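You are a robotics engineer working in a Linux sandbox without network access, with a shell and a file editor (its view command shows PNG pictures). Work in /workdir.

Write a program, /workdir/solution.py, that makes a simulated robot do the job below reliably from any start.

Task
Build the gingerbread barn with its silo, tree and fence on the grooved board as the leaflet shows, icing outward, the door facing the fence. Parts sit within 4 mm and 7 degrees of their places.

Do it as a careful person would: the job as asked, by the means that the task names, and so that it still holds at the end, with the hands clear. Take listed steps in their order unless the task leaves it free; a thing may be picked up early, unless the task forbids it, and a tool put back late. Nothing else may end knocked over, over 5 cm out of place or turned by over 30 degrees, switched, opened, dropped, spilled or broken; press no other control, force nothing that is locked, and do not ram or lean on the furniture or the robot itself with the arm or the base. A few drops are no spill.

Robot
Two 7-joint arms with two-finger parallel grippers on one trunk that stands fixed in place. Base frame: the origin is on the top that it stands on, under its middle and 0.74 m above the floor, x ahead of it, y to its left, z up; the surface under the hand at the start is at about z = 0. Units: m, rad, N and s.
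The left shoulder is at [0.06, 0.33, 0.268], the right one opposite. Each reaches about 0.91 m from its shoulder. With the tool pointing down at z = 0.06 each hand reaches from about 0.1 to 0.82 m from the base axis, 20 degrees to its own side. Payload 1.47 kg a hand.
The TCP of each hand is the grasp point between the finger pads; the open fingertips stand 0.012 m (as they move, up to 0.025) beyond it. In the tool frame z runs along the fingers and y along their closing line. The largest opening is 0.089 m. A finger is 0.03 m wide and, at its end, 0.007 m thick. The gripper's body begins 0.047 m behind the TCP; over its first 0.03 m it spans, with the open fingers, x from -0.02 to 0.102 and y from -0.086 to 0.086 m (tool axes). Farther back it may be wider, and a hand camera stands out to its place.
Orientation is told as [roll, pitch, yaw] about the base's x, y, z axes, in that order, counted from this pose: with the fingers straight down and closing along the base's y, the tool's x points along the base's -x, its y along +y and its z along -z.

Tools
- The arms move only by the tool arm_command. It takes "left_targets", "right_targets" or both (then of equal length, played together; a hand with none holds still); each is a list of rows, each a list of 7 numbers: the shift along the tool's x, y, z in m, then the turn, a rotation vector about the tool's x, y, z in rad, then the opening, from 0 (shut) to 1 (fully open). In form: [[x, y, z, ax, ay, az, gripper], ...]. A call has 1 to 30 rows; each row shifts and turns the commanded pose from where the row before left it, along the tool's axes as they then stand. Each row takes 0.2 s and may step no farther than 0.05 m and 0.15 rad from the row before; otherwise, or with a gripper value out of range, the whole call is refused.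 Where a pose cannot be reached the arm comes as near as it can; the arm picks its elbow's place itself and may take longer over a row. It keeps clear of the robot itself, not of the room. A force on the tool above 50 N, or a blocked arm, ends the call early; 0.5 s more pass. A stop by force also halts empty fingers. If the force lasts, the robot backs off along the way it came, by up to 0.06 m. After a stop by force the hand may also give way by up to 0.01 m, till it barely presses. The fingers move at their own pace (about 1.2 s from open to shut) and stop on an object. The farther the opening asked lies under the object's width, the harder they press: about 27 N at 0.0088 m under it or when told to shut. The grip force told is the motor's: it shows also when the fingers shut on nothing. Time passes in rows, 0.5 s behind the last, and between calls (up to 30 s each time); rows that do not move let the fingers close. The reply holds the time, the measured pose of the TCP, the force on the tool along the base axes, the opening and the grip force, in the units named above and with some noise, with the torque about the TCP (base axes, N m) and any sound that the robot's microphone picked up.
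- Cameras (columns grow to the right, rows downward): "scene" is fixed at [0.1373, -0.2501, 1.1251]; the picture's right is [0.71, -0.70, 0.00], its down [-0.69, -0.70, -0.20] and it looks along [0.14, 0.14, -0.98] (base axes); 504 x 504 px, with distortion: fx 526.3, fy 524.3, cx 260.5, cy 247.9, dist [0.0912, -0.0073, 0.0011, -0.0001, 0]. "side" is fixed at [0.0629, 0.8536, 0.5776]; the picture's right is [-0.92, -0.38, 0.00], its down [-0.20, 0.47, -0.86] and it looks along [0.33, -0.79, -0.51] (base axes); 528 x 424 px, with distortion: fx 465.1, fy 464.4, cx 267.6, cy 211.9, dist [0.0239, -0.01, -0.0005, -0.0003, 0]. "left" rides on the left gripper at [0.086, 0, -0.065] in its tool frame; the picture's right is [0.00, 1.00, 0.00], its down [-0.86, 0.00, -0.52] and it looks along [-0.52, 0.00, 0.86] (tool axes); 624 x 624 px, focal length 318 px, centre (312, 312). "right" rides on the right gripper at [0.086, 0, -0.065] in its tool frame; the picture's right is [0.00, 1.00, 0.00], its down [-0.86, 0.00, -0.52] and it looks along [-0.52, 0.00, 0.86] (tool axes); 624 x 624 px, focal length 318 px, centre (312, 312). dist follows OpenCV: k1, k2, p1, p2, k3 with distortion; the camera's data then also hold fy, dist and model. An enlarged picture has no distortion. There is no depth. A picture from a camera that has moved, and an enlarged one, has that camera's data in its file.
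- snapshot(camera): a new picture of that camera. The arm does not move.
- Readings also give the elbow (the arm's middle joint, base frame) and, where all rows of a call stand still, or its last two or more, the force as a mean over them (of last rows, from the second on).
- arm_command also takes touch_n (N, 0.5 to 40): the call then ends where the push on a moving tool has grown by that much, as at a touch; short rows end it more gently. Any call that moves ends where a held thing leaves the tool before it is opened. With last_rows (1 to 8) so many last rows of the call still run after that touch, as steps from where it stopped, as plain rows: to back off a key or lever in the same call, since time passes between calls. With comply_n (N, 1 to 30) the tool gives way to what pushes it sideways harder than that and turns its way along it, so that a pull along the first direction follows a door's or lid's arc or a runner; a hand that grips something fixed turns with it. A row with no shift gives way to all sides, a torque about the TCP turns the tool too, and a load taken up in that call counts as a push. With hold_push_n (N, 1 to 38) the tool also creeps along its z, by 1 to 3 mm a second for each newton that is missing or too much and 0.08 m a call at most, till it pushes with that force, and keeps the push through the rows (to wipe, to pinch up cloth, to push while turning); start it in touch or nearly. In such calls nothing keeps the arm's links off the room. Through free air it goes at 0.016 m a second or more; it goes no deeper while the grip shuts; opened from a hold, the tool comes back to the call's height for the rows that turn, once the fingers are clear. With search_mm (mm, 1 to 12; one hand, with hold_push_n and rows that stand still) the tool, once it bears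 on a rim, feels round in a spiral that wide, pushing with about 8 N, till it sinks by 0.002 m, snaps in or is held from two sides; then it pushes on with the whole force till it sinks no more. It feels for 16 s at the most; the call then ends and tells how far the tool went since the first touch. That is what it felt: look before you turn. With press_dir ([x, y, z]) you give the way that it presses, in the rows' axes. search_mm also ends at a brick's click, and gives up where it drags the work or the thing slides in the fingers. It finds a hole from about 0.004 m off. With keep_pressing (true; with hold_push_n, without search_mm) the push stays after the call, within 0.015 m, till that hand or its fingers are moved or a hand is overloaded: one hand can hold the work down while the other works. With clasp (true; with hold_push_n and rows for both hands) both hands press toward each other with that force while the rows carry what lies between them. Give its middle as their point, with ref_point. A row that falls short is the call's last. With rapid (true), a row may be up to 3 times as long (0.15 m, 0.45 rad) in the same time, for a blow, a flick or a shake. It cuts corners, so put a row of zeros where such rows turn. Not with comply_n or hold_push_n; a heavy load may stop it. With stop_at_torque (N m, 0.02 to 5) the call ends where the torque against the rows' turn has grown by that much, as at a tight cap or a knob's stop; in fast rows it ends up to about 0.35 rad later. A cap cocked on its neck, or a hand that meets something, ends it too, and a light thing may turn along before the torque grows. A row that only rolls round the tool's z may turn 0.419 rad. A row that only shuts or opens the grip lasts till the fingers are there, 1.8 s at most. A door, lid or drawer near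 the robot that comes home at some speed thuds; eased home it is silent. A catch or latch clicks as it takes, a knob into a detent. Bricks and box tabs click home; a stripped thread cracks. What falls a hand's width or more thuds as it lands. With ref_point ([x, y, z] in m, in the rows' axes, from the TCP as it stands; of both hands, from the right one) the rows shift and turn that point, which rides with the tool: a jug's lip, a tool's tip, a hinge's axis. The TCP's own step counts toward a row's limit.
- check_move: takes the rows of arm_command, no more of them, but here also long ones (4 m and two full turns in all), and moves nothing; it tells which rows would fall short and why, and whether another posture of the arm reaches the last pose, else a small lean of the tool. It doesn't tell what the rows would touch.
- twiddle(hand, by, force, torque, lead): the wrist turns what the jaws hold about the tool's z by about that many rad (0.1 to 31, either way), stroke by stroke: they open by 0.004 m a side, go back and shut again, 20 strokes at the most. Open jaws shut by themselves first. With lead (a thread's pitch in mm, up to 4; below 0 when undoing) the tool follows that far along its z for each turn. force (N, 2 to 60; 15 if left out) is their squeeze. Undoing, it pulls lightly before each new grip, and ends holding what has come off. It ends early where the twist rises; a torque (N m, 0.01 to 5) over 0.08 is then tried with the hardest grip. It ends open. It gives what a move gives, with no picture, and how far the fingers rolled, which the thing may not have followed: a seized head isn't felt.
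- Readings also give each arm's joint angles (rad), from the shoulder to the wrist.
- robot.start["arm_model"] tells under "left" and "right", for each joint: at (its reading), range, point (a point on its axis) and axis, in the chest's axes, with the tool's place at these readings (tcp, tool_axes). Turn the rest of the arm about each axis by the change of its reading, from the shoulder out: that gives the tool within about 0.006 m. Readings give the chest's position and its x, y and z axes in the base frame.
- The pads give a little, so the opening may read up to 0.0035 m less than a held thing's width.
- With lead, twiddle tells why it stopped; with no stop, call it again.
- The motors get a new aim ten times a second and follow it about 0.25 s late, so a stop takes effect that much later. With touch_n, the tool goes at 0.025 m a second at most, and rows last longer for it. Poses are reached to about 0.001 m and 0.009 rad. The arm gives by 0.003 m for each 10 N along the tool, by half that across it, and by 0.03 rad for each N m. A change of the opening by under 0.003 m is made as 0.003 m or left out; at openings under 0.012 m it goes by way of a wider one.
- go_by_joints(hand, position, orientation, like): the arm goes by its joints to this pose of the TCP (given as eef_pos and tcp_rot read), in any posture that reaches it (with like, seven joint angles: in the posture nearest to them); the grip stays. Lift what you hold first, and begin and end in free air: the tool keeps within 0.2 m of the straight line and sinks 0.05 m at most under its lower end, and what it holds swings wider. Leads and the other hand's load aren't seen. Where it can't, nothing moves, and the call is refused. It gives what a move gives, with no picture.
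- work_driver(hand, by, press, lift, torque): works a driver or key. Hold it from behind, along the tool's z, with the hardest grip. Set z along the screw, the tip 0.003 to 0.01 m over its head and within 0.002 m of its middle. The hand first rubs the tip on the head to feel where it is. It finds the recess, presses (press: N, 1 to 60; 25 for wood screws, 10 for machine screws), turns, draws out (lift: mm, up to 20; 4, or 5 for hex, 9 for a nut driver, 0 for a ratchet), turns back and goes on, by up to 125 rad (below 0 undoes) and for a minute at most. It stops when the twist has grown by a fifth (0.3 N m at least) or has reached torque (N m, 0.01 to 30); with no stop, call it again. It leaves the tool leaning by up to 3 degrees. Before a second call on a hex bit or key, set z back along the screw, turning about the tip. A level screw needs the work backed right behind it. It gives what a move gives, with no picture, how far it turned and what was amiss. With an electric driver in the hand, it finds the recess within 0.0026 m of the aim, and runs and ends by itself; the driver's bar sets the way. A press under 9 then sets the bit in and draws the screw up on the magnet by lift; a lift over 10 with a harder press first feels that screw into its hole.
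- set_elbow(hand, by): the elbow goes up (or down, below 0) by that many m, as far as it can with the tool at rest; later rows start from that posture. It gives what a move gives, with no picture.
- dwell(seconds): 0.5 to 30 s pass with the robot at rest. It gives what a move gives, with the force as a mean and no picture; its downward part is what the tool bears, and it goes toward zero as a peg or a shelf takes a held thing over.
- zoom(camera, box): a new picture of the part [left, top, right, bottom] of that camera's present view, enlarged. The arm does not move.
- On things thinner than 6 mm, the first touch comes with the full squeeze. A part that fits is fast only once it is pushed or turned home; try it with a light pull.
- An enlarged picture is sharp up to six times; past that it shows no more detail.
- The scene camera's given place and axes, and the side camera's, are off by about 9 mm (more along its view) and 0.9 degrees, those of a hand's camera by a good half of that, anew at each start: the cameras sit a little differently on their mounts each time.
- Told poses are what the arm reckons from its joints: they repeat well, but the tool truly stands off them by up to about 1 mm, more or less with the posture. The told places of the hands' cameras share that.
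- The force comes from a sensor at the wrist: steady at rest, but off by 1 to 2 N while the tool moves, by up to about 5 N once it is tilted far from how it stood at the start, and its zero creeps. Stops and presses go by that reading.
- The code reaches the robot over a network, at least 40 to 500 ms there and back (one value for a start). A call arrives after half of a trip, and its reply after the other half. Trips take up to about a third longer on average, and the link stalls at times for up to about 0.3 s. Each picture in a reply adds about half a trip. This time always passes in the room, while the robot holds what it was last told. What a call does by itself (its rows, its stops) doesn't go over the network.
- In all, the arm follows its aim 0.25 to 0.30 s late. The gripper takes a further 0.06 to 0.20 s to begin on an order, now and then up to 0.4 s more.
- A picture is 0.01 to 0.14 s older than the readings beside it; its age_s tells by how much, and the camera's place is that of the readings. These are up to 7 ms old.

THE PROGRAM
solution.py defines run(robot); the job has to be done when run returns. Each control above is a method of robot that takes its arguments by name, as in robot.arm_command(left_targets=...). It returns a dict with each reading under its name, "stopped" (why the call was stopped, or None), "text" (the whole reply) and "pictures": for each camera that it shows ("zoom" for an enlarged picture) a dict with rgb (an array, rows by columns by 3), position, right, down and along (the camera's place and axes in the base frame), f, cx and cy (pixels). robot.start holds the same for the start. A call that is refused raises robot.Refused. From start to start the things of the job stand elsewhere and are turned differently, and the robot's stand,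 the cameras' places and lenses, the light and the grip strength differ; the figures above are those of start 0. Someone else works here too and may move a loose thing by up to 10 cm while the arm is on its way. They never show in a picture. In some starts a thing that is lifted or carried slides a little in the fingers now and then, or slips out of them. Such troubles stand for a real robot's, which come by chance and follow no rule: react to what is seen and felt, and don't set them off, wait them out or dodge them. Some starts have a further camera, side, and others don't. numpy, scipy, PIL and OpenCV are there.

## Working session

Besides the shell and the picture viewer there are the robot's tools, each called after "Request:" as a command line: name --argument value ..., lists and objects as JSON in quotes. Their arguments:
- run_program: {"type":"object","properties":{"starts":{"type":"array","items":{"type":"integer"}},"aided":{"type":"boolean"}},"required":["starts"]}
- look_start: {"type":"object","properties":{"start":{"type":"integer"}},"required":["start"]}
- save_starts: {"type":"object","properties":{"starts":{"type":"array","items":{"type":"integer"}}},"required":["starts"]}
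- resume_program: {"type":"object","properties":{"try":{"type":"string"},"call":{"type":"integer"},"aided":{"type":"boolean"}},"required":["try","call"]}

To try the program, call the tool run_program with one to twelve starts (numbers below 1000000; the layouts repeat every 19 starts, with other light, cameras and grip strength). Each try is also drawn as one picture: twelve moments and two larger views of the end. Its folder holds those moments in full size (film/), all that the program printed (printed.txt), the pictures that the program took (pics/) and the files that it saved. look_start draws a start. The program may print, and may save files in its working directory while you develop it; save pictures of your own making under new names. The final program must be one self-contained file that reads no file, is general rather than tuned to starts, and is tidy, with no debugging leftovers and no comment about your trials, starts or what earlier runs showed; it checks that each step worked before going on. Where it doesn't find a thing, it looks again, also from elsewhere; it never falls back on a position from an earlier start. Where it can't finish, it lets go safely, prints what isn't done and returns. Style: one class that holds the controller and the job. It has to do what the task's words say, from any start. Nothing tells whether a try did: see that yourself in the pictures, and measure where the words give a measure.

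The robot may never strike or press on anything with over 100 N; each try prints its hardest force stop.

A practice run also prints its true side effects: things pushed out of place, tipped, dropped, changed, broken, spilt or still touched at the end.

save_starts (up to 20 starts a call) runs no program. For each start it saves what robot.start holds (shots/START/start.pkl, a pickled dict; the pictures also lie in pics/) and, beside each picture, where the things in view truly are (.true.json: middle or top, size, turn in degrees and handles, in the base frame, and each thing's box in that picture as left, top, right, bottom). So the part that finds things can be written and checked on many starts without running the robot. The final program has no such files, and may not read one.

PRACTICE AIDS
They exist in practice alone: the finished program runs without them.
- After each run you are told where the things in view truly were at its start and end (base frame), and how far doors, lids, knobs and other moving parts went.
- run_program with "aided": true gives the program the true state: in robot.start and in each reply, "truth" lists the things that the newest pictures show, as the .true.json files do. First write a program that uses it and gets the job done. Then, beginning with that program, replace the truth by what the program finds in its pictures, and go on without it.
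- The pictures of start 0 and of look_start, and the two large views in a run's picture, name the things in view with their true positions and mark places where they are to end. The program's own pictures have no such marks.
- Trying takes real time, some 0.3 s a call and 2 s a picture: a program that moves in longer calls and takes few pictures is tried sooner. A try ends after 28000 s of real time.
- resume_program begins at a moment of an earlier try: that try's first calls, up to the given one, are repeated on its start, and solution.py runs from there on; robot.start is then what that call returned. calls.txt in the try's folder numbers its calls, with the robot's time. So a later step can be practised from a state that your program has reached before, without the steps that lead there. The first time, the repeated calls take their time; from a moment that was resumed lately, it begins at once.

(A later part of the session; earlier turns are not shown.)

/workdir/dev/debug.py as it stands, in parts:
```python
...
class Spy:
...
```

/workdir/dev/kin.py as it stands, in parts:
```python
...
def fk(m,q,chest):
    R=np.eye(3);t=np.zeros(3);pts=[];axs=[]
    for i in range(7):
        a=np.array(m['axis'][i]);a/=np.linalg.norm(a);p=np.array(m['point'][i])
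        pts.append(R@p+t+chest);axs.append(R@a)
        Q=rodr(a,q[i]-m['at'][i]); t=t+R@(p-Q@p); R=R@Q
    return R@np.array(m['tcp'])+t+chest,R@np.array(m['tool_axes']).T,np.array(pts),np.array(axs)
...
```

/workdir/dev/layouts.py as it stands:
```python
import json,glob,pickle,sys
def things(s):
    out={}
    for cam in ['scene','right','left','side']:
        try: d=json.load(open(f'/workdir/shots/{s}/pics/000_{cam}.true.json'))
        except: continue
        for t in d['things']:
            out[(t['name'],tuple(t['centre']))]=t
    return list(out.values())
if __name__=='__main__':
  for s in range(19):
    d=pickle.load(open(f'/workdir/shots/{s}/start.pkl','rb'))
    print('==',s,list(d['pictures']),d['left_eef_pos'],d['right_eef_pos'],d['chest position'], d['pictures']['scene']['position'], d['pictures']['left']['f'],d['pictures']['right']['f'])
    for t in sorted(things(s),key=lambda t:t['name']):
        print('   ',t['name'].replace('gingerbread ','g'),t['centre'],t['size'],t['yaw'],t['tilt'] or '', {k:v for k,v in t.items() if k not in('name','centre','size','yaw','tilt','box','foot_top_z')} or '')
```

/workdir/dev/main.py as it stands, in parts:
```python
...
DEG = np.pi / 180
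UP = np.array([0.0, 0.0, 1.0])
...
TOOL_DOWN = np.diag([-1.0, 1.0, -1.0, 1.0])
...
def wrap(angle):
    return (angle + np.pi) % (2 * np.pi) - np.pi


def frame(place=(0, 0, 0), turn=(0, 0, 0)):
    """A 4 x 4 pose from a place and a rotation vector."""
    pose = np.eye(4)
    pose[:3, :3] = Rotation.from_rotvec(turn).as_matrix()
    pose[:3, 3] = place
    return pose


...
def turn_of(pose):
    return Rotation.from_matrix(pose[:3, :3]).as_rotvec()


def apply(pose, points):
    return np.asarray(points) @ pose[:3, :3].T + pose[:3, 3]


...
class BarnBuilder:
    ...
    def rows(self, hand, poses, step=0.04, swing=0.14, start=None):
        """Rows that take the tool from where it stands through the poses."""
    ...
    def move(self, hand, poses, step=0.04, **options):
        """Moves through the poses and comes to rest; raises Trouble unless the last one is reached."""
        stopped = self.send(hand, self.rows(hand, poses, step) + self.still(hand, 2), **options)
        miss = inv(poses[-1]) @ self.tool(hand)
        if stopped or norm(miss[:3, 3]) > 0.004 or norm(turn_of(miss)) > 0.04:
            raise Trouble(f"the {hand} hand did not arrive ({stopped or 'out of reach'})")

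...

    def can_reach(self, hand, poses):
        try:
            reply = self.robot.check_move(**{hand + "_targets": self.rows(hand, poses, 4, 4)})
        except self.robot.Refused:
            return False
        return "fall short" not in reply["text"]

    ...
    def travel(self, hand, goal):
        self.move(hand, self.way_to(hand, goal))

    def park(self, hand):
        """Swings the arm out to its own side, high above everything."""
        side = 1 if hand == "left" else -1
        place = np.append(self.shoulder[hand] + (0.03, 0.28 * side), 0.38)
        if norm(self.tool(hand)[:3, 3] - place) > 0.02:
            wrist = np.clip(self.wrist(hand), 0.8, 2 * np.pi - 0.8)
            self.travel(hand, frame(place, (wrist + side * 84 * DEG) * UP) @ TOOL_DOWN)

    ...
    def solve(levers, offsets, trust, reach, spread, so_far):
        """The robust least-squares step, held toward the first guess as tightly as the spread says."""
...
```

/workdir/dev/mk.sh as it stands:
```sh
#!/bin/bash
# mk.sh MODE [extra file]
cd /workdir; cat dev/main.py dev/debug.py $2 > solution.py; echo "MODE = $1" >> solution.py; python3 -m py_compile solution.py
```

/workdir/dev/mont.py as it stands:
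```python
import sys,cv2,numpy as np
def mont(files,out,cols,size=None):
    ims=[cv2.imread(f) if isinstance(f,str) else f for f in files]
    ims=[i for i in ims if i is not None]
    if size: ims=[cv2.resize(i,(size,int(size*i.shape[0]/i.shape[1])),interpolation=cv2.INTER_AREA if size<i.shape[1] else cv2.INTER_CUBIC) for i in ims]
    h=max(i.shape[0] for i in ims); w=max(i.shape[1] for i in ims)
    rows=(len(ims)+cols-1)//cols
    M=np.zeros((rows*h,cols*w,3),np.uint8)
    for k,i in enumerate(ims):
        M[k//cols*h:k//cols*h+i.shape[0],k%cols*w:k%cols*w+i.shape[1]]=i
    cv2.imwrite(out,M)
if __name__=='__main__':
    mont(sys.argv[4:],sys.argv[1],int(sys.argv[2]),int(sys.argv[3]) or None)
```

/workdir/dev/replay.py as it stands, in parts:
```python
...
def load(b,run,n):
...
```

```bash
cd /workdir; cat dev/kin.py; python3 - <<'E'
import pickle,numpy as np
np.set_printoptions(precision=3,suppress=True,linewidth=200)
st=pickle.load(open('shots/0/start.pkl','rb'))
for h in ('left','right'):
    for k,v in st['arm_model'][h].items(): print(h,k,np.array(v).tolist())
E
python3 dev/layouts.py | grep -v "bowl\|leaflet" | awk '{$1=$1};1' | cut -c1-110 | grep -v "gwall\|gtree\|gfence\|gable" | sed 's/\[[^]]*\] \(-\?[0-9.]*\) *$/\1/' | head -170
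```

```text
import numpy as np, pickle
from scipy.spatial.transform import Rotation as Rot
def rodr(a,t):
    K=np.array([[0,-a[2],a[1]],[a[2],0,-a[0]],[-a[1],a[0],0]]); return np.eye(3)+np.sin(t)*K+(1-np.cos(t))*K@K
def fk(m,q,chest):
    R=np.eye(3);t=np.zeros(3);pts=[];axs=[]
    for i in range(7):
        a=np.array(m['axis'][i]);a/=np.linalg.norm(a);p=np.array(m['point'][i])
        pts.append(R@p+t+chest);axs.append(R@a)
        Q=rodr(a,q[i]-m['at'][i]); t=t+R@(p-Q@p); R=R@Q
    return R@np.array(m['tcp'])+t+chest,R@np.array(m['tool_axes']).T,np.array(pts),np.array(axs)
if __name__=='__main__':
    np.set_printoptions(precision=4,suppress=True)
    for s in (0,2,11):
        d=pickle.load(open(f'/workdir/shots/{s}/start.pkl','rb'))
        for h in('left','right'):
            p,R,pts,ax=fk(d['arm_model'][h],np.zeros(7),np.array(d['chest position']))
            print(s,h,d[h+'_joint angles'],p,R.ravel()); 
            if s==0: print(np.c_[pts,ax])
left at [0.47124, -0.0569, 0.05899, 2.06699, 0.00367, 1.13132, -2.61293]
left range [[-3.05433, 3.05433], [-2.02458, 2.05949], [-3.05433, 3.05433], [-0.05236, 3.15905], [-3.05433, 3.05433], [-1.65806, 3.10669], [-3.05433, 3.05433]]
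left point [[0.06, 0.33, 0.0], [0.06, 0.33, 0.0], [0.0452, 0.3376, 0.2926], [0.0904, 0.311, 0.2955], [0.3864, 0.1378, 0.2199], [0.3864, 0.1378, 0.2199], [0.452, 0.0995, 0.1229]]
left axis [[0.0, 0.0, -1.0], [0.454, 0.891, 0.0], [0.0506, -0.0258, -0.9984], [0.5057, 0.8627, 0.0033], [-0.7814, 0.4564, 0.4255], [0.5043, 0.8635, 0.0], [0.0001, -0.0001, 1.0]]
left slides [False, False, False, False, False, False, False]
left tcp [0.452, 0.0995, -0.0269]
left tool_axes [[-1.0, -0.0001, 0.0001], [-0.0001, 1.0, 0.0001], [-0.0001, 0.0001, -1.0]]
right at [1.26938, -0.7758, -0.75992, 2.29319, -0.50597, 1.47882, -2.41728]
right range [[-3.05433, 3.05433], [-2.02458, 2.05949], [-3.05433, 3.05433], [-0.05236, 3.15905], [-3.05433, 3.05433], [-1.65806, 3.10669], [-3.05433, 3.05433]]
right point [[0.06, -0.33, 0.0], [0.06, -0.33, 0.0], [-0.0009, -0.526, 0.2092], [0.0417, -0.5107, 0.2358], [0.3267, -0.3089, 0.2721], [0.3267, -0.3089, 0.2721], [0.3837, -0.2585, 0.1752]]
right axis [[0.0, 0.0, 1.0], [-0.9549, 0.2968, 0.0], [-0.2079, -0.6688, 0.7138], [-0.5463, 0.6847, 0.4824], [0.7461, 0.6596, -0.0911], [-0.6623, 0.7492, -0.0003], [0.0008, 0.0002, -1.0]]
right slides [False, False, False, False, False, False, False]
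right tcp [0.3839, -0.2585, 0.0254]
right tool_axes [[-1.0, 0.0004, -0.0008], [0.0004, 1.0, 0.0002], [0.0008, 0.0002, -1.0]]
== 0 ['scene', 'right', 'left', 'side'] [0.452, 0.0994, 0.2411] [0.3839, -0.2587, 0.2934] [-0.0, -0.0001, 0.26
biscuit rest [0.265, -0.187, 0.009] -96.0
biscuit rest [0.325, 0.282, 0.009] -94.0
candy dome [0.434, -0.113, 0.015] -171.0
groof [0.103, 0.193, 0.012] -34.0
groof [0.378, -0.464, 0.012] -71.0
gsilo [0.439, -0.202, 0.043] -44.0
grooved cake board [0.315, 0.054, 0.01] -83.0
peppermint stick [0.353, 0.419, 0.02] [0.012, 0.012, 0.112] 170.0 90
== 1 ['scene', 'right', 'left', 'side'] [0.3652, 0.2841, 0.3101] [0.3902, -0.0338, 0.3231] [-0.0001, 0.0, 0.26
biscuit rest [0.344, 0.355, 0.009] -100.0
biscuit rest [0.371, -0.059, 0.009] -114.0
candy dome [0.21, -0.274, 0.015] 164.0
candy rest [0.485, 0.44, 0.01] -84.0
groof [0.198, 0.504, 0.012] -140.0
groof [0.133, -0.126, 0.012] -164.0
gsilo [0.392, -0.193, 0.043] 122.0
grooved cake board [0.203, 0.157, 0.01] 86.0
peppermint stick [0.485, 0.44, 0.02] [0.012, 0.012, 0.112] -174.0 90
== 2 ['scene', 'right', 'left', 'side'] [0.3859, -0.0634, 0.289] [0.0691, -0.7303, 0.2891] [-0.0001, 0.0001, 0
biscuit rest [0.298, -0.075, 0.009] -87.0
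biscuit rest [0.224, -0.506, 0.009] -79.0
candy dome [0.231, -0.684, 0.015] 15.0
candy rest [0.241, 0.062, 0.01] -87.0
groof [0.428, 0.073, 0.012] -89.0
groof [-0.007, -0.501, 0.012] -162.0
gsilo [-0.036, -0.274, 0.043] -50.0
grooved cake board [0.228, -0.262, 0.01] 92.0
peppermint stick [0.241, 0.062, 0.02] [0.012, 0.012, 0.112] -177.0 90
== 3 ['scene', 'right', 'left', 'side'] [0.3799, 0.2633, 0.3475] [0.3881, -0.0534, 0.338] [-0.0002, 0.0002, 0.
biscuit rest [0.302, -0.08, 0.009] -89.0
biscuit rest [0.245, 0.345, 0.009] -106.0
candy dome [0.439, -0.029, 0.015] 162.0
candy rest [0.475, 0.401, 0.01] -100.0
groof [0.18, 0.495, 0.012] -68.0
groof [0.097, -0.185, 0.012] -128.0
gsilo [0.103, 0.028, 0.043] -136.0
grooved cake board [0.303, 0.131, 0.01] 171.0
peppermint stick [0.475, 0.401, 0.02] [0.012, 0.012, 0.112] 170.0 90
== 4 ['scene', 'right', 'left', 'side'] [0.4011, 0.2306, 0.3058] [0.4496, -0.1089, 0.2601] [-0.0001, 0.0, 0.26
biscuit rest [0.243, -0.023, 0.009] -124.0
biscuit rest [0.354, 0.437, 0.009] -96.0
candy dome [0.227, -0.263, 0.015] 147.0
groof [0.276, 0.613, 0.012] -6.0
groof [0.366, -0.241, 0.012] 25.0
gsilo [0.471, -0.077, 0.043] 55.0
grooved cake board [0.291, 0.204, 0.01] 87.0
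peppermint stick [0.393, 0.617, 0.02] [0.012, 0.012, 0.112] -154.0 90
== 5 ['scene', 'right', 'left', 'side'] [0.3774, 0.2678, 0.298] [0.3872, -0.0592, 0.3388] [-0.0002, -0.0, 0.26
biscuit rest [0.425, 0.329, 0.009] -88.0
biscuit rest [0.3, -0.115, 0.009] -90.0
candy dome [0.179, -0.029, 0.015] 73.0
candy rest [0.376, 0.483, 0.01] -91.0
groof [0.257, 0.437, 0.012] 54.0
groof [0.45, -0.157, 0.012] -151.0
gsilo [0.286, -0.335, 0.043] 111.0
grooved cake board [0.338, 0.101, 0.01] -97.0
peppermint stick [0.376, 0.483, 0.02] [0.012, 0.012, 0.112] 179.0 90
== 6 ['scene', 'right', 'left', 'side'] [0.4245, 0.1846, 0.2981] [0.3766, -0.1071, 0.3445] [-0.0002, 0.0001, 0
biscuit rest [0.353, -0.072, 0.009] -87.0
biscuit rest [0.278, 0.362, 0.009] -74.0
candy dome [0.41, -0.313, 0.015] -119.0
groof [0.441, 0.318, 0.012] -14.0
groof [0.177, -0.239, 0.012] 75.0
gsilo [0.122, -0.126, 0.043] -9.0
grooved cake board [0.231, 0.137, 0.01] 84.0
peppermint stick [0.325, 0.58, 0.02] [0.012, 0.012, 0.112] 177.0 90
== 7 ['scene', 'right', 'left', 'side'] [0.3824, 0.0847, 0.308] [0.4267, -0.2667, 0.3077] [0.0001, 0.0001, 0.2
biscuit rest [0.323, -0.171, 0.009] -64.0
biscuit rest [0.218, 0.271, 0.009] -69.0
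candy dome [0.374, -0.299, 0.015] 4.0
groof [0.278, 0.481, 0.012] -49.0
groof [0.214, -0.335, 0.012] -43.0
gsilo [0.061, -0.171, 0.043] 149.0
grooved cake board [0.249, 0.055, 0.01] 168.0
peppermint stick [0.403, 0.4, 0.02] [0.012, 0.012, 0.112] 171.0 90
== 8 ['scene', 'right', 'left', 'side'] [0.506, 0.4187, 0.3085] [0.4982, -0.0846, 0.3318] [-0.0, -0.0001, 0.26
biscuit rest [0.313, -0.074, 0.009] -98.0
candy dome [0.432, -0.05, 0.015] -125.0
candy rest [0.406, 0.564, 0.01] -73.0
enamel dough pan [0.585, 0.65, 0.038] -90.0
groof [0.263, 0.583, 0.012] 148.0
groof [0.162, -0.237, 0.012] -10.0
gsilo [0.515, -0.119, 0.043] 21.0
grooved cake board [0.349, 0.171, 0.01] -7.0
peppermint stick [0.406, 0.564, 0.02] [0.012, 0.012, 0.112] -163.0 90
== 9 ['scene', 'right', 'left', 'side'] [0.3576, 0.1592, 0.3284] [0.3663, -0.1393, 0.3166] [-0.0001, -0.0001, 
biscuit rest [0.223, -0.07, 0.009] -86.0
biscuit rest [0.223, 0.349, 0.009] -66.0
candy dome [0.506, -0.182, 0.015] 79.0
groof [0.276, 0.597, 0.012] -73.0
groof [0.271, -0.294, 0.012] 117.0
gsilo [0.5, -0.088, 0.043] 123.0
grooved cake board [0.283, 0.128, 0.01] 10.0
peppermint stick [0.381, 0.439, 0.02] [0.012, 0.012, 0.112] 157.0 90
== 10 ['scene', 'right', 'left', 'side'] [0.3902, 0.0373, 0.3096] [0.3856, -0.2565, 0.2961] [-0.0001, -0.0001,
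biscuit rest [0.186, -0.094, 0.009] -114.0
biscuit rest [0.179, 0.161, 0.009] -68.0
candy dome [0.396, -0.173, 0.015] 44.0
groof [0.273, 0.495, 0.012] -132.0
groof [0.326, -0.481, 0.012] 2.0
gsilo [0.387, -0.253, 0.043] 123.0
grooved cake board [0.405, 0.042, 0.01] -87.0
peppermint stick [0.394, 0.413, 0.02] [0.012, 0.012, 0.112] -161.0 90
== 11 ['scene', 'right', 'left', 'side'] [0.14, 0.7225, 0.324] [0.3886, -0.0476, 0.2891] [0.0, -0.0, 0.268] [0
biscuit rest [0.199, -0.096, 0.009] -112.0
candy dome [0.36, -0.026, 0.015] 126.0
candy rest [0.292, 0.548, 0.01] -64.0
groof [0.17, 0.579, 0.012] 138.0
groof [0.249, -0.252, 0.012] -54.0
gsilo [0.405, 0.055, 0.043] -108.0
grooved cake board [0.235, 0.149, 0.01] -81.0
peppermint stick [0.292, 0.548, 0.02] [0.012, 0.012, 0.112] -154.0 90
== 12 ['scene', 'right', 'left', 'side'] [0.4108, 0.3384, 0.3019] [0.3882, -0.0519, 0.3071] [0.0, -0.0, 0.2682
biscuit rest [0.369, 0.375, 0.009] -93.0
biscuit rest [0.295, -0.08, 0.009] -81.0
candy dome [0.432, -0.029, 0.015] -114.0
candy rest [0.313, 0.518, 0.01] -66.0
groof [0.207, 0.144, 0.012] 41.0
groof [0.266, -0.259, 0.012] -172.0
gsilo [0.422, -0.268, 0.043] 120.0
grooved cake board [0.401, 0.165, 0.01] -96.0
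peppermint stick [0.313, 0.518, 0.02] [0.012, 0.012, 0.112] -156.0 90
== 13 ['scene', 'right', 'left', 'side'] [0.421, 0.4832, 0.2379] [0.4625, 0.0163, 0.3259] [-0.0001, -0.0, 0.26
biscuit rest [0.248, 0.403, 0.009] -89.0
candy dome [0.376, -0.004, 0.015] -27.0
candy rest [0.492, 0.471, 0.01] -85.0
enamel dough pan [0.585, 0.7, 0.038] -90.0
groof [0.249, 0.562, 0.012] 54.0
groof [0.381, -0.123, 0.012] -161.0
gsilo [0.372, -0.229, 0.043] 100.0
grooved cake board [0.359, 0.217, 0.01] -172.0
peppermint stick [0.492, 0.471, 0.02] [0.012, 0.012, 0.112] -175.0 90
== 14 ['scene', 'right', 'left', 'side'] [0.0933, 0.7293, 0.3384] [0.5016, -0.0299, 0.3362] [0.0, 0.0002, 0.26
biscuit rest [0.26, -0.034, 0.009] -96.0
candy dome [0.416, 0.002, 0.015] 24.0
candy rest [0.308, 0.608, 0.01] -59.0
groof [0.144, 0.566, 0.012] 165.0
groof [0.05, -0.199, 0.012] -47.0
gsilo [0.303, -0.185, 0.043] 7.0
grooved cake board [0.252, 0.194, 0.01] 165.0
peppermint stick [0.308, 0.608, 0.02] [0.012, 0.012, 0.112] -149.0 90
== 15 ['scene', 'right', 'left', 'side'] [0.3992, 0.3131, 0.2665] [0.3866, -0.0619, 0.3099] [0.0, 0.0002, 0.26
biscuit rest [0.396, 0.377, 0.009] -90.0
biscuit rest [0.218, -0.049, 0.009] -97.0
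candy dome [0.381, -0.051, 0.015] 172.0
candy rest [0.303, 0.555, 0.01] -110.0
groof [0.2, 0.548, 0.012] -20.0
groof [0.347, -0.271, 0.012] 63.0
gsilo [0.456, -0.114, 0.043] -152.0
grooved cake board [0.288, 0.147, 0.01] -93.0
peppermint stick [0.303, 0.555, 0.02] [0.012, 0.012, 0.112] 160.0 90
== 16 ['scene', 'right', 'left', 'side'] [0.3738, 0.1165, 0.3365] [0.4052, -0.2225, 0.2936] [0.0001, 0.0001, 0
biscuit rest [0.305, -0.171, 0.009] -90.0
biscuit rest [0.375, 0.243, 0.009] -83.0
candy dome [0.444, -0.136, 0.015] 47.0
groof [0.255, 0.418, 0.012] 25.0
groof [0.292, -0.439, 0.012] 174.0
gsilo [0.267, -0.266, 0.043] -97.0
grooved cake board [0.253, 0.035, 0.01] 163.0
peppermint stick [0.377, 0.447, 0.02] [0.012, 0.012, 0.112] -178.0 90
== 17 ['scene', 'right', 'left', 'side'] [0.4185, 0.1974, 0.2862] [0.445, -0.233, 0.2702] [0.0001, 0.0, 0.2681
biscuit rest [0.287, -0.128, 0.009] -115.0
biscuit rest [0.277, 0.28, 0.009] -70.0
candy dome [0.411, -0.12, 0.015] 7.0
groof [0.188, 0.558, 0.012] -174.0
groof [0.36, -0.317, 0.012] 136.0
gsilo [0.367, -0.446, 0.043] 80.0
grooved cake board [0.213, 0.078, 0.01] -5.0
peppermint stick [0.413, 0.513, 0.02] [0.012, 0.012, 0.112] -155.0 90
```

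```bash
cd /workdir; cat > /tmp/ns.py <<'E'
import sys; sys.path.insert(0,'dev')
from kin import *
from main import frame,TOOL_DOWN,UP,DEG
np.set_printoptions(precision=2,suppress=True,linewidth=200)
st=pickle.load(open('shots/0/start.pkl','rb')); m=st['arm_model']['left']; chest=np.array(st['chest position']); rng=np.array(m['range'])
def ik(T,q):
    for it in range(60):
        p,R,pts,ax=fk(m,q,chest)
        e=np.r_[T[:3,3]-p,0.3*Rot.from_matrix(T[:3,:3]@R.T).as_rotvec()]
        if np.linalg.norm(e)<3e-4: return q,pts
        J=np.c_[np.cross(ax,p-pts),0.3*ax].T
        d=J.T@np.linalg.solve(J@J.T+1e-3*np.eye(6),e); d*=min(1,0.5/np.abs(d).max())
        q=np.clip(q+d,rng[:,0],rng[:,1])
    return None,None
rs=np.random.default_rng(0)
for r,z in((0.11,0.07),(0.143,0.03),(0.143,0.17),(0.18,0.03)):
    T=frame((0.06+r,0.33,z),np.pi*UP*0)@TOOL_DOWN@frame(turn=(0,0,np.pi))
    out=[]
    for k in range(250):
        q,pts=ik(T,rs.uniform(rng[:,0],rng[:,1]))
        if q is not None and q[1]>-2 : out.append(np.r_[q,pts[3]-(0.06,0.33,0),pts[4]-(0.06,0.33,0)])
    out=np.array(out); out=out[(out[:,9]>0.35)&(np.abs(out[:,0])<1.6)]
    out=out[np.argsort(out[:,8])]
    print(r,z,len(out)); print(out[::max(1,len(out)//14)])
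E
python3 /tmp/ns.py
```

```text
0.11 0.07 11
[[-1.32 -0.83  0.81  3.07 -2.37 -0.88  1.88 -0.01 -0.2   0.49  0.13  0.07  0.32]
 [-1.24 -0.76  0.76  3.06 -2.43 -0.82  1.99 -0.02 -0.18  0.51  0.14  0.07  0.32]
 [-0.9  -0.57  0.57  3.01 -2.66 -0.68  2.35 -0.05 -0.11  0.54  0.16  0.05  0.32]
 [-0.71 -0.5   0.46  2.99 -2.78 -0.64  2.54 -0.06 -0.08  0.55  0.17  0.04  0.32]
 [-0.6  -0.47  0.39  2.98 -2.84 -0.63  2.64 -0.06 -0.07  0.55  0.18  0.04  0.32]
 [-0.18 -0.42  0.12  2.96 -3.05 -0.6   3.   -0.07 -0.02  0.56  0.19  0.01  0.32]
 [-0.18 -0.42  0.12  2.96 -3.05 -0.6   3.   -0.07 -0.02  0.56  0.19  0.01  0.32]
 [-0.18 -0.42  0.12  2.96 -3.05 -0.6   3.   -0.07 -0.02  0.56  0.19  0.01  0.32]
 [ 1.06 -0.65 -0.67  3.03  2.55 -0.74 -2.18 -0.04  0.14  0.53  0.15 -0.06  0.32]
 [ 1.17 -0.71 -0.73  3.05  2.48 -0.79 -2.06 -0.03  0.16  0.52  0.15 -0.07  0.32]
 [ 1.54 -1.09 -0.95  3.12  2.2  -1.1  -1.62  0.04  0.25  0.43  0.11 -0.08  0.32]]
0.143 0.03 14
[[ 1.41  1.16 -1.77  3.09 -1.79 -1.17  1.47  0.09 -0.25  0.4   0.14  0.08  0.28]
 [ 1.44  1.   -1.83  3.08 -1.87 -1.02  1.52  0.08 -0.23  0.44  0.14  0.08  0.28]
 [-1.46 -0.48  1.09  2.99 -2.28 -0.56  1.95  0.03 -0.12  0.54  0.17  0.07  0.28]
 [-1.37 -0.38  1.05  2.96 -2.4  -0.5   2.11  0.03 -0.09  0.55  0.18  0.07  0.28]
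 [-1.08 -0.22  0.87  2.9  -2.71 -0.42  2.52  0.02 -0.05  0.56  0.2   0.04  0.28]
 [-0.95 -0.19  0.78  2.89 -2.8  -0.41  2.65  0.02 -0.04  0.56  0.21  0.04  0.28]
 [ 0.35 -0.12 -0.3   2.87  3.04 -0.39 -3.    0.02  0.01  0.57  0.22 -0.01  0.28]
 [ 0.8  -0.16 -0.67  2.88  2.88 -0.4  -2.76  0.02  0.03  0.56  0.21 -0.03  0.28]
 [ 0.86 -0.17 -0.72  2.89  2.85 -0.4  -2.72  0.02  0.03  0.56  0.21 -0.03  0.28]
 [ 1.5  -0.53 -1.12  3.    2.21 -0.61 -1.87  0.04  0.13  0.53  0.17 -0.07  0.28]
 [ 1.59 -0.7  -1.2   3.04  2.05 -0.74 -1.69  0.05  0.17  0.51  0.15 -0.08  0.28]
 [-1.53  0.74  1.92  3.04  2.02 -0.78 -1.65  0.06  0.18  0.5   0.15 -0.08  0.28]
 [-1.5   0.82  1.89  3.06  1.96 -0.85 -1.6   0.06  0.2   0.48  0.15 -0.08  0.28]
 [-1.39  1.29  1.72  3.09  1.74 -1.3  -1.44  0.1   0.27  0.36  0.13 -0.08  0.28]]
0.143 0.17 19
[[ 1.53  1.21 -2.37  2.84 -2.42 -1.43  1.73  0.05 -0.26  0.41  0.16  0.07  0.42]
 [-1.27 -0.91  0.68  2.79 -2.58 -1.2   2.11 -0.03 -0.21  0.48  0.18  0.07  0.42]
 [-0.64 -0.63  0.39  2.73 -2.88 -1.01  2.68 -0.09 -0.1   0.53  0.21  0.03  0.42]
 [-0.24 -1.43  0.21  3.05  0.21  1.52 -0.22 -0.27 -0.08  0.36  0.07 -0.02  0.42]
 [-0.31 -0.56  0.19  2.72 -3.02 -0.98  2.93 -0.1  -0.04  0.54  0.22  0.02  0.42]
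 [-0.13 -1.41  0.11  3.06  0.11  1.5  -0.12 -0.28 -0.04  0.37  0.07 -0.01  0.42]
 [-0.13 -1.42  0.11  3.06  0.11  1.5  -0.12 -0.28 -0.04  0.36  0.07 -0.01  0.42]
 [-0.22 -0.56  0.14  2.72 -3.05 -0.98  2.99 -0.11 -0.03  0.54  0.22  0.01  0.42]
 [-0.08 -1.41  0.07  3.06  0.07  1.49 -0.07 -0.28 -0.03  0.37  0.07 -0.01  0.42]
 [-0.06 -1.41  0.05  3.06  0.05  1.49 -0.05 -0.28 -0.02  0.37  0.07 -0.    0.42]
 [-0.04 -1.41  0.04  3.06  0.04  1.49 -0.04 -0.28 -0.01  0.37  0.07 -0.    0.42]
 [ 0.22 -0.56 -0.14  2.72  3.05 -0.98 -2.99 -0.11  0.03  0.54  0.22 -0.01  0.42]
 [ 0.22 -0.56 -0.14  2.72  3.05 -0.98 -2.99 -0.11  0.03  0.54  0.22 -0.01  0.42]
 [ 0.14 -1.42 -0.12  3.06 -0.12  1.5   0.13 -0.28  0.04  0.36  0.07  0.01  0.42]
 [ 0.49 -0.59 -0.31  2.73  2.94 -1.   -2.79 -0.1   0.07  0.54  0.21 -0.03  0.42]
 [ 0.22 -1.43 -0.19  3.06 -0.19  1.51  0.21 -0.27  0.07  0.36  0.07  0.02  0.42]
 [ 0.25 -1.43 -0.22  3.05 -0.21  1.52  0.23 -0.27  0.08  0.36  0.07  0.02  0.42]
 [ 0.33 -1.45 -0.28  3.05 -0.28  1.54  0.3  -0.27  0.1   0.35  0.07  0.02  0.42]
 [ 0.87 -0.7  -0.51  2.75  2.77 -1.06 -2.49 -0.08  0.13  0.52  0.2  -0.05  0.42]]
0.18 0.03 13
[[ 1.34  1.28 -1.67  2.96 -1.72 -1.31  1.53  0.11 -0.26  0.36  0.18  0.08  0.28]
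 [-0.75 -1.26  1.37  3.15  1.37  1.26 -0.76 -0.17 -0.23  0.37  0.12 -0.05  0.28]
 [-0.74 -1.22  1.34  3.16  1.35  1.21 -0.75 -0.17 -0.22  0.38  0.12 -0.05  0.28]
 [ 1.4   0.84 -1.75  2.93 -1.92 -0.9   1.67  0.09 -0.2   0.47  0.19  0.08  0.28]
 [ 1.41  0.79 -1.75  2.92 -1.95 -0.85  1.69  0.08 -0.19  0.48  0.19  0.08  0.28]
 [ 1.41  0.77 -1.76  2.92 -1.97 -0.83  1.71  0.08 -0.19  0.49  0.19  0.08  0.28]
 [ 1.48  0.48 -1.79  2.87 -2.22 -0.6   1.97  0.06 -0.12  0.53  0.21  0.07  0.28]
 [ 1.49  0.43 -1.8   2.85 -2.28 -0.56  2.04  0.06 -0.11  0.54  0.21  0.07  0.28]
 [-1.59 -0.25  1.37  2.8  -2.57 -0.46  2.4   0.05 -0.06  0.55  0.24  0.05  0.28]
 [-1.46 -0.07  1.39  2.75 -2.97 -0.41  2.91  0.05 -0.02  0.56  0.25  0.02  0.28]
 [ 1.45 -0.07 -1.38  2.75  2.97 -0.41 -2.92  0.05  0.02  0.56  0.25 -0.02  0.28]
 [-1.58  0.18  1.75  2.78  2.7  -0.43 -2.57  0.05  0.04  0.56  0.24 -0.04  0.28]
 [-1.5   0.42  1.79  2.85  2.29 -0.56 -2.06  0.06  0.1   0.54  0.22 -0.07  0.28]]
```

```bash
cd /workdir; python3 dev/mont.py /tmp/m.png 3 520 runs/011_start0/pics/005_scene.png runs/011_start0/pics/006_side.png shots/3/pics/000_scene.png shots/2/pics/000_scene.png shots/17/pics/000_scene.png shots/9/pics/000_scene.png; ls shots/*/pics/000_side.png; python3 - <<'E'
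import pickle
for s in range(19):
    d=pickle.load(open(f'/workdir/shots/{s}/start.pkl','rb'))
    print(s,[(c,p['position'],p['along']) for c,p in d['pictures'].items() if c in('scene','side')])
E
```

```text
shots/0/pics/000_side.png
shots/1/pics/000_side.png
shots/10/pics/000_side.png
shots/11/pics/000_side.png
shots/12/pics/000_side.png
shots/13/pics/000_side.png
shots/14/pics/000_side.png
shots/15/pics/000_side.png
shots/16/pics/000_side.png
shots/17/pics/000_side.png
shots/18/pics/000_side.png
shots/2/pics/000_side.png
shots/3/pics/000_side.png
shots/4/pics/000_side.png
shots/5/pics/000_side.png
shots/6/pics/000_side.png
shots/7/pics/000_side.png
shots/8/pics/000_side.png
shots/9/pics/000_side.png
0 [('scene', array([ 0.1373, -0.2501,  1.1251]), array([ 0.1396,  0.1428, -0.9799])), ('side', array([0.0629, 0.8536, 0.5776]), array([ 0.3306, -0.7944, -0.5095]))]
1 [('scene', array([0.17  , 0.0525, 1.102 ]), array([ 0.006 ,  0.0743, -0.9972])), ('side', array([-0.1912,  1.2456,  0.6771]), array([ 0.3165, -0.8273, -0.4641]))]
2 [('scene', array([ 0.4148, -0.2229,  1.101 ]), array([-0.1846, -0.1213, -0.9753])), ('side', array([-0.2907, -0.4202,  1.4328]), array([ 0.2798,  0.0473, -0.9589]))]
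3 [('scene', array([-0.1185,  0.0046,  1.0292]), array([ 0.4016,  0.0855, -0.9118])), ('side', array([0.5491, 0.9321, 0.438 ]), array([-0.3764, -0.8376, -0.3958]))]
4 [('scene', array([-0.0771,  0.412 ,  1.454 ]), array([ 0.2333, -0.2073, -0.95  ])), ('side', array([0.1848, 1.0963, 0.5388]), array([ 0.135 , -0.8537, -0.503 ]))]
5 [('scene', array([-0.0502,  0.1707,  1.0663]), array([ 0.358 , -0.0758, -0.9306])), ('side', array([ 0.2983, -0.7819,  0.507 ]), array([ 0.0418,  0.8829, -0.4676]))]
6 [('scene', array([-0.1438, -0.0307,  1.4583]), array([ 0.2627,  0.0253, -0.9645])), ('side', array([0.7467, 0.9784, 0.3298]), array([-0.4949, -0.8324, -0.2493]))]
7 [('scene', array([0.3789, 0.0786, 1.1134]), array([-0.1182, -0.0267, -0.9926])), ('side', array([-0.0584, -0.4443,  0.9053]), array([ 0.3458,  0.4283, -0.8348]))]
8 [('scene', array([0.0286, 0.2844, 1.1133]), array([ 0.1284, -0.1598, -0.9788])), ('side', array([-0.2922,  1.3314,  0.5022]), array([ 0.3955, -0.8648, -0.3094]))]
9 [('scene', array([-0.1179,  0.0869,  1.077 ]), array([ 0.3912,  0.026 , -0.9199])), ('side', array([0.1759, 1.1027, 0.3283]), array([ 0.0639, -0.9597, -0.2736]))]
10 [('scene', array([-0.0909,  0.0023,  0.7769]), array([ 0.456 ,  0.0149, -0.8899])), ('side', array([0.1416, 1.2941, 0.6683]), array([ 0.0668, -0.896 , -0.4391]))]
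11 [('scene', array([0.2032, 0.4227, 1.1441]), array([ 0.0232, -0.238 , -0.971 ])), ('side', array([-0.4131, -0.5852,  1.0459]), array([ 0.4859,  0.5248, -0.6989]))]
12 [('scene', array([0.0952, 0.0066, 1.0709]), array([ 0.2616,  0.1102, -0.9589])), ('side', array([0.1263, 1.0053, 0.3727]), array([ 0.2559, -0.9107, -0.3243]))]
13 [('scene', array([0.0474, 0.0961, 1.0633]), array([ 0.29  ,  0.0252, -0.9567])), ('side', array([ 0.4194, -0.6323,  0.5514]), array([-0.1483,  0.836 , -0.5283]))]
14 [('scene', array([0.4182, 0.0061, 1.0991]), array([-0.3187,  0.1427, -0.937 ])), ('side', array([-0.5104, -0.4025,  0.5293]), array([ 0.6704,  0.582 , -0.4603]))]
15 [('scene', array([0.0377, 0.1857, 1.1035]), array([ 0.2139, -0.0954, -0.9722])), ('side', array([-0.067 ,  0.9789,  0.4796]), array([ 0.4482, -0.7702, -0.4538]))]
16 [('scene', array([-0.0973,  0.0203,  1.0837]), array([ 0.3724, -0.0441, -0.927 ])), ('side', array([0.2923, 0.9508, 0.3946]), array([-0.0012, -0.9345, -0.3559]))]
17 [('scene', array([-0.1003, -0.0858,  1.1246]), array([ 0.3398,  0.0964, -0.9355])), ('side', array([-0.0545,  1.013 ,  0.4335]), array([ 0.437 , -0.8051, -0.4012]))]
18 [('scene', array([0.0334, 0.0996, 1.1227]), array([ 0.1701, -0.0101, -0.9854])), ('side', array([ 0.1979, -0.757 ,  0.5496]), array([ 0.0801,  0.8649, -0.4956]))]
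```

View /tmp/m.png

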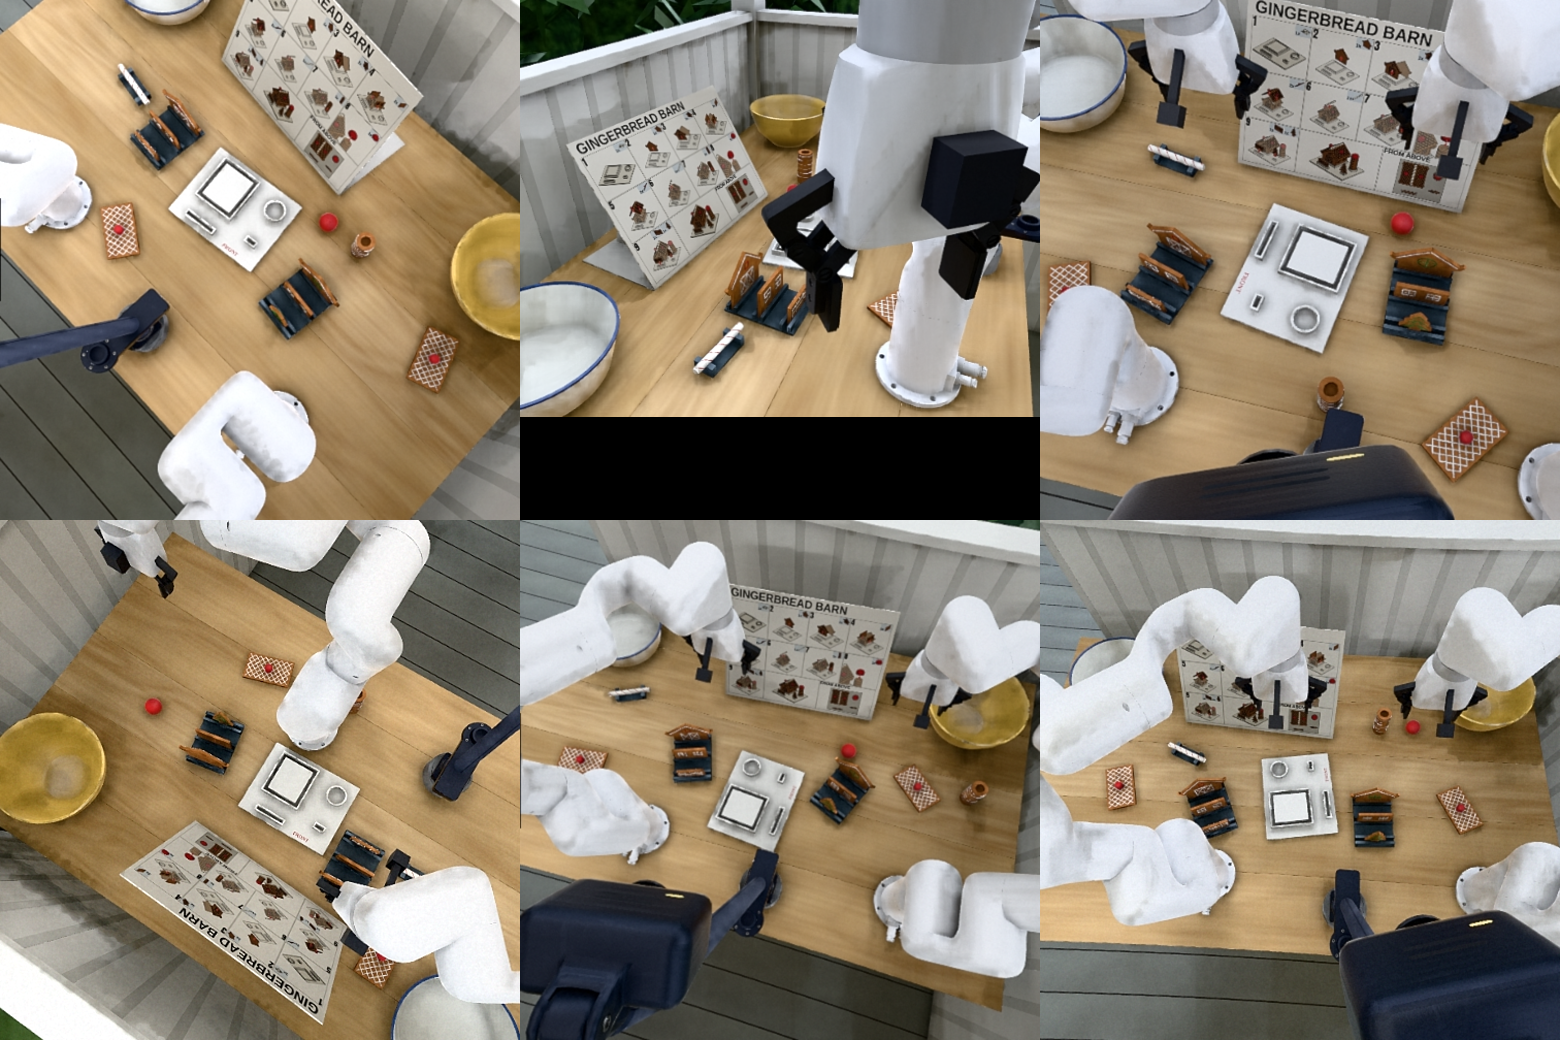

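```bash
cd /workdir; python3 - <<'E'
s=open('dev/main.py').read()
s=s.replace('''    pose[:3, :3] = Rotation.from_rotvec(turn).as_matrix()
''','''    pose[:3, :3] = cv2.Rodrigues(np.array(turn, float))[0]
''')
s=s.replace('''    def can_reach(self, hand, poses):''','''    def linkage(self, hand, angles):
        """The tool's pose at these joint angles, with a point on each joint's axis and the axes."""
        model = self.robot.start["arm_model"][hand]
        pose, points, axes = frame(self.robot.start["chest position"]), [], []
        for point, axis, turn in zip(np.array(model["point"]), np.array(model["axis"]), angles - model["at"]):
            points.append(apply(pose, point))
            axes.append(pose[:3, :3] @ axis)
            link = frame(turn=turn * axis)
            link[:3, 3] = point - link[:3, :3] @ point
            pose = pose @ link
        tool = frame(model["tcp"])
        tool[:3, :3] = np.transpose(model["tool_axes"])
        return pose @ tool, np.array(points), np.array(axes)

    def joints_for(self, hand, pose, angles):
        """Joint angles near the given ones that reach the pose well inside their ranges, or None."""
        low, high = np.transpose(self.robot.start["arm_model"][hand]["range"]) + [[0.06], [-0.06]]
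        for _ in range(40):
            tool, points, axes = self.linkage(hand, angles)
            miss = np.r_[pose[:3, 3] - tool[:3, 3], 0.3 * turn_of(pose @ inv(tool))]
            if norm(miss) < 0.001:
                return angles
            levers = np.c_[np.cross(axes, tool[:3, 3] - points), 0.3 * axes].T
            for _ in range(2):
                step = levers.T @ np.linalg.solve(levers @ levers.T + 5e-4 * np.eye(6), miss)
                levers = levers * ~((angles <= low) & (step < 0) | (angles >= high) & (step > 0))
            angles = np.clip(angles + step / max(1, 2 * np.abs(step).max()), low, high)
        return None

    def can_reach(self, hand, poses):''')
open('dev/main.py','w').write(s)
E
cat > /tmp/exp.py <<'E'

class Exp(Debug):
    def txt(self,h,poses):
        t=self.robot.r.check_move(**{h+"_targets":self.rows(h,poses,4,4)})["text"]
        return [l for l in t.split("\n") if "short" in l or "every row" in l]
    def gbj(self,h,pose,like=None):
        rot=Rotation.from_matrix((pose@TOOL_DOWN)[:3,:3]).as_euler("xyz")
        kw={} if like is None else dict(like=[float(x) for x in like])
        try: r=self.robot.go_by_joints(hand=h,position=pose[:3,3].tolist(),orientation=rot.tolist(),**kw)
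        except self.robot.Refused as e: print("refused",e); return
        self.readings.update(r); self.rep(h,"gbj")
    def rep(self,h,tag): print(tag,self.readings["t"],self.readings[h+"_eef_pos"],self.readings[h+"_tcp_rot"],self.readings[h+"_joint angles"],self.readings[h+"_elbow"])
    def build(self):
        h="left"
        self.park("right")
        for z in (0.05,0.25,0.45):
            for x,y in ((0.2,0),(0.15,0),(0.12,0),(0.09,0),(0.05,0),(0.0,0.14),(0,0.1),(0,0.06),(-0.06,0.1),(-0.06,0.0)):
                g=frame((x,y,z),(0,0,np.pi/2))@TOOL_DOWN
                print(z,x,y,[t[-170:] for t in self.txt(h,[frame((0.25,0.05,z),(0,0,np.pi/2))@TOOL_DOWN,g])])
        az=np.arctan2(0.193-0.33,0.103-0.06)
        for wr in (2.0,4.2):
            take=frame((0.103,0.193,0.032),(0,0,az+wr))@TOOL_DOWN
            ch=frame((0.31,0.33,0.28),(0,0,wr))@TOOL_DOWN
            self.travel(h,ch); self.rep(h,"at change")
            s=1 if wr<np.pi else -1
            q=self.joints_for(h,ch,np.array([0.4*s,-0.3,-0.3*s,2.4,2.8*s,-1.3,wrap(wr)]))
            print("ik",q)
            self.gbj(h,ch,q)
            self.robot.snapshot(camera="scene")
            top=frame((0,0,0.15))@take
            print(self.txt(h,[top,take]))
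            try:
                self.move(h,[top]); self.rep(h,"top")
                self.move(h,[frame((0,0,0.04))@take]); self.rep(h,"low")
                self.robot.snapshot(camera="side")
                self.move(h,[top]); self.rep(h,"top")
                for p in ((0.25,0.1,0.2),(0.33,0.09,0.2),(0.4,0.0,0.2),(0.45,-0.1,0.2)):
                    g=frame(p,(0,0,az+wr))@TOOL_DOWN; print(p,self.txt(h,[g]))
                self.move(h,[frame((0.3,0.1,0.2),(0,0,az+wr))@TOOL_DOWN]); self.rep(h,"board")
                self.move(h,[ch]); self.rep(h,"ch")
            except Trouble as e: print(e); self.rep(h,"trouble")
            self.gbj(h,ch,[0,-0.5,0,2.4,0,1.3,wr-np.pi])
def run(robot):
    Exp(Spy(robot)).build()
E
dev/mk.sh Aided /tmp/exp.py
```

```text
(no output)
```

Request:
run_program --starts '[0]' --aided true

```text
start 0: the program ran to its end; ended at 46 s after 43 calls; force stops 0; side effects: none; picture: runs/012_start0/film.png
truly, at the start (base frame, m): grooved cake board middle [0.315, 0.054, 0.01], turned -83.0 degrees; door gable middle [0.377, 0.279, 0.055], turned -94.0 degrees; window gable middle [0.317, -0.193, 0.055], turned -96.0 degrees; gingerbread wall middle [0.325, 0.282, 0.034], turned -94.0 degrees; gingerbread roof middle [0.103, 0.193, 0.012], turned -34.0 degrees; gingerbread wall middle [0.265, -0.187, 0.034], turned -96.0 degrees; gingerbread roof middle [0.378, -0.464, 0.012], turned -71.0 degrees; peppermint stick middle [0.353, 0.419, 0.02], turned 170.0 degrees; gingerbread silo middle [0.439, -0.202, 0.043], turned -44.0 degrees; candy dome middle [0.434, -0.113, 0.015], turned -171.0 degrees; gingerbread tree middle [0.214, -0.181, 0.044], turned -96.0 degrees; gingerbread fence middle [0.274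, 0.286, 0.025], turned -94.0 degrees; gingerbread leaflet middle [0.614, 0.113, 0.133], turned -96.0 degrees; biscuit rest middle [0.265, -0.187, 0.009], turned -96.0 degrees; biscuit rest middle [0.325, 0.282, 0.009], turned -94.0 degrees; mixing bowl middle [0.585, -0.45, 0.058], turned -90.0 degrees
truly, at the end (base frame, m): grooved cake board middle [0.315, 0.054, 0.01], turned -83.0 degrees; door gable middle [0.377, 0.279, 0.055], turned -94.0 degrees; window gable middle [0.317, -0.193, 0.055], turned -96.0 degrees; gingerbread wall middle [0.325, 0.282, 0.034], turned -94.0 degrees; gingerbread roof middle [0.103, 0.193, 0.012], turned -34.0 degrees; gingerbread wall middle [0.265, -0.187, 0.034], turned -96.0 degrees; gingerbread roof middle [0.378, -0.464, 0.012], turned -71.0 degrees; peppermint stick middle [0.353, 0.419, 0.02], turned 170.0 degrees; gingerbread silo middle [0.439, -0.202, 0.043], turned -44.0 degrees; candy dome middle [0.434, -0.113, 0.015], turned -171.0 degrees; gingerbread tree middle [0.214, -0.181, 0.044], turned -96.0 degrees; gingerbread fence middle [0.274, 0.286, 0.025], turned -94.0 degrees; biscuit rest middle [0.325, 0.282, 0.009], turned -94.0 degrees; candy rest middle [0.353, 0.419, 0.01], turned -100.0 degrees; gingerbread leaflet middle [0.614, 0.113, 0.133], turned -96.0 degrees; enamel dough pan middle [0.585, 0.55, 0.038], turned -90.0 degrees
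0.2 0 ['every row is in reach']
0.45 0.15 0 ['every row is in reach']
0.45 0.12 0 ['every row is in reach']
0.45 0.09 0 ['every row is in reach']
0.45 0.05 0 ['every row is in reach']
0.45 0.0 0.14 ['every row is in reach']
0.45 0 0.1 ['every row is in reach']
0.45 0 0.06 ['every row is in reach']
0.45 -0.06 0.1 ['every row is in reach']
0.45 -0.06 0.0 ["left hand would fall short: row 2 (row 2: the arm would meet the robot's body; short by 0.059 m and 0.0 rad; no clear posture reaches the last pose from here)"]
at change 12.9 [0.3094, 0.3299, 0.2793] [0.0, -0.002, 2.002] [-0.014, -0.813, 0.01, 2.553, 0.007, 1.403, -1.147] [-0.1169, 0.3269, 0.507]
ik [ 0.63 -0.3  -0.49  2.16  2.99 -1.25  2.21]
gbj 18.4 [0.3096, 0.3299, 0.2803] [0.001, 0.004, 2.0] [0.59, -0.297, -0.461, 2.161, 3.007, -1.25, 2.189] [0.039, 0.3719, 0.5622]
["left hand would fall short: row 1, 2 (row 1: the arm would meet the robot's body; short by 0.105 m and 0.489 rad; another posture of the arm reaches the last pose)"]
   [5 arm_command] left hand out of reach, approached as far as the arm can: row 7 (row 7: the arm would meet the robot's body; short by 0.026 m and 0.122 rad)
the left hand did not arrive (out of reach)
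trouble 20.5 [0.1852, 0.2473, 0.22] [0.0, -0.007, 1.232] [0.829, -0.59, -0.138, 2.59, 3.051, -1.14, 1.983] [-0.0161, 0.423, 0.54]
gbj 25.1 [0.3103, 0.3297, 0.2798] [0.004, 0.004, 2.0] [0.016, -0.81, -0.014, 2.55, -0.005, 1.403, -1.133] [-0.116, 0.333, 0.5081]
at change 29.7 [0.3093, 0.3297, 0.2797] [-0.001, 0.009, -2.082] [-0.518, -0.892, 0.363, 2.546, 0.276, 1.452, 0.744] [-0.102, 0.216, 0.4901]
ik [-0.63 -0.3   0.49  2.16 -2.99 -1.25 -2.29]
gbj 37.3 [0.3101, 0.3296, 0.2801] [0.0, -0.004, -2.086] [-0.545, -0.284, 0.424, 2.157, -3.016, -1.251, -2.26] [0.0401, 0.2931, 0.563]
["left hand would fall short: row 1 (row 1: the arm would meet the robot's body; short by 0.069 m and 0.332 rad; no clear posture reaches the last pose from here; it does with the tool turned by [0.262, -0.052, 0.0] rad about the base axes)"]
   [10 arm_command] left hand out of reach, approached as far as the arm can: row 8 (row 8: the arm would meet the robot's body; short by 0.016 m and 0.07 rad)
the left hand did not arrive (out of reach)
trouble 39.9 [0.1565, 0.2284, 0.2058] [-0.002, 0.005, -3.018] [0.075, -0.714, 0.407, 2.667, -2.859, -1.157, -2.742] [-0.097, 0.321, 0.521]
gbj 45.9 [0.3099, 0.3301, 0.2802] [0.0, 0.0, -2.084] [-0.019, -0.813, 0.012, 2.552, 0.01, 1.403, 1.047] [-0.1168, 0.3262, 0.507]
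```

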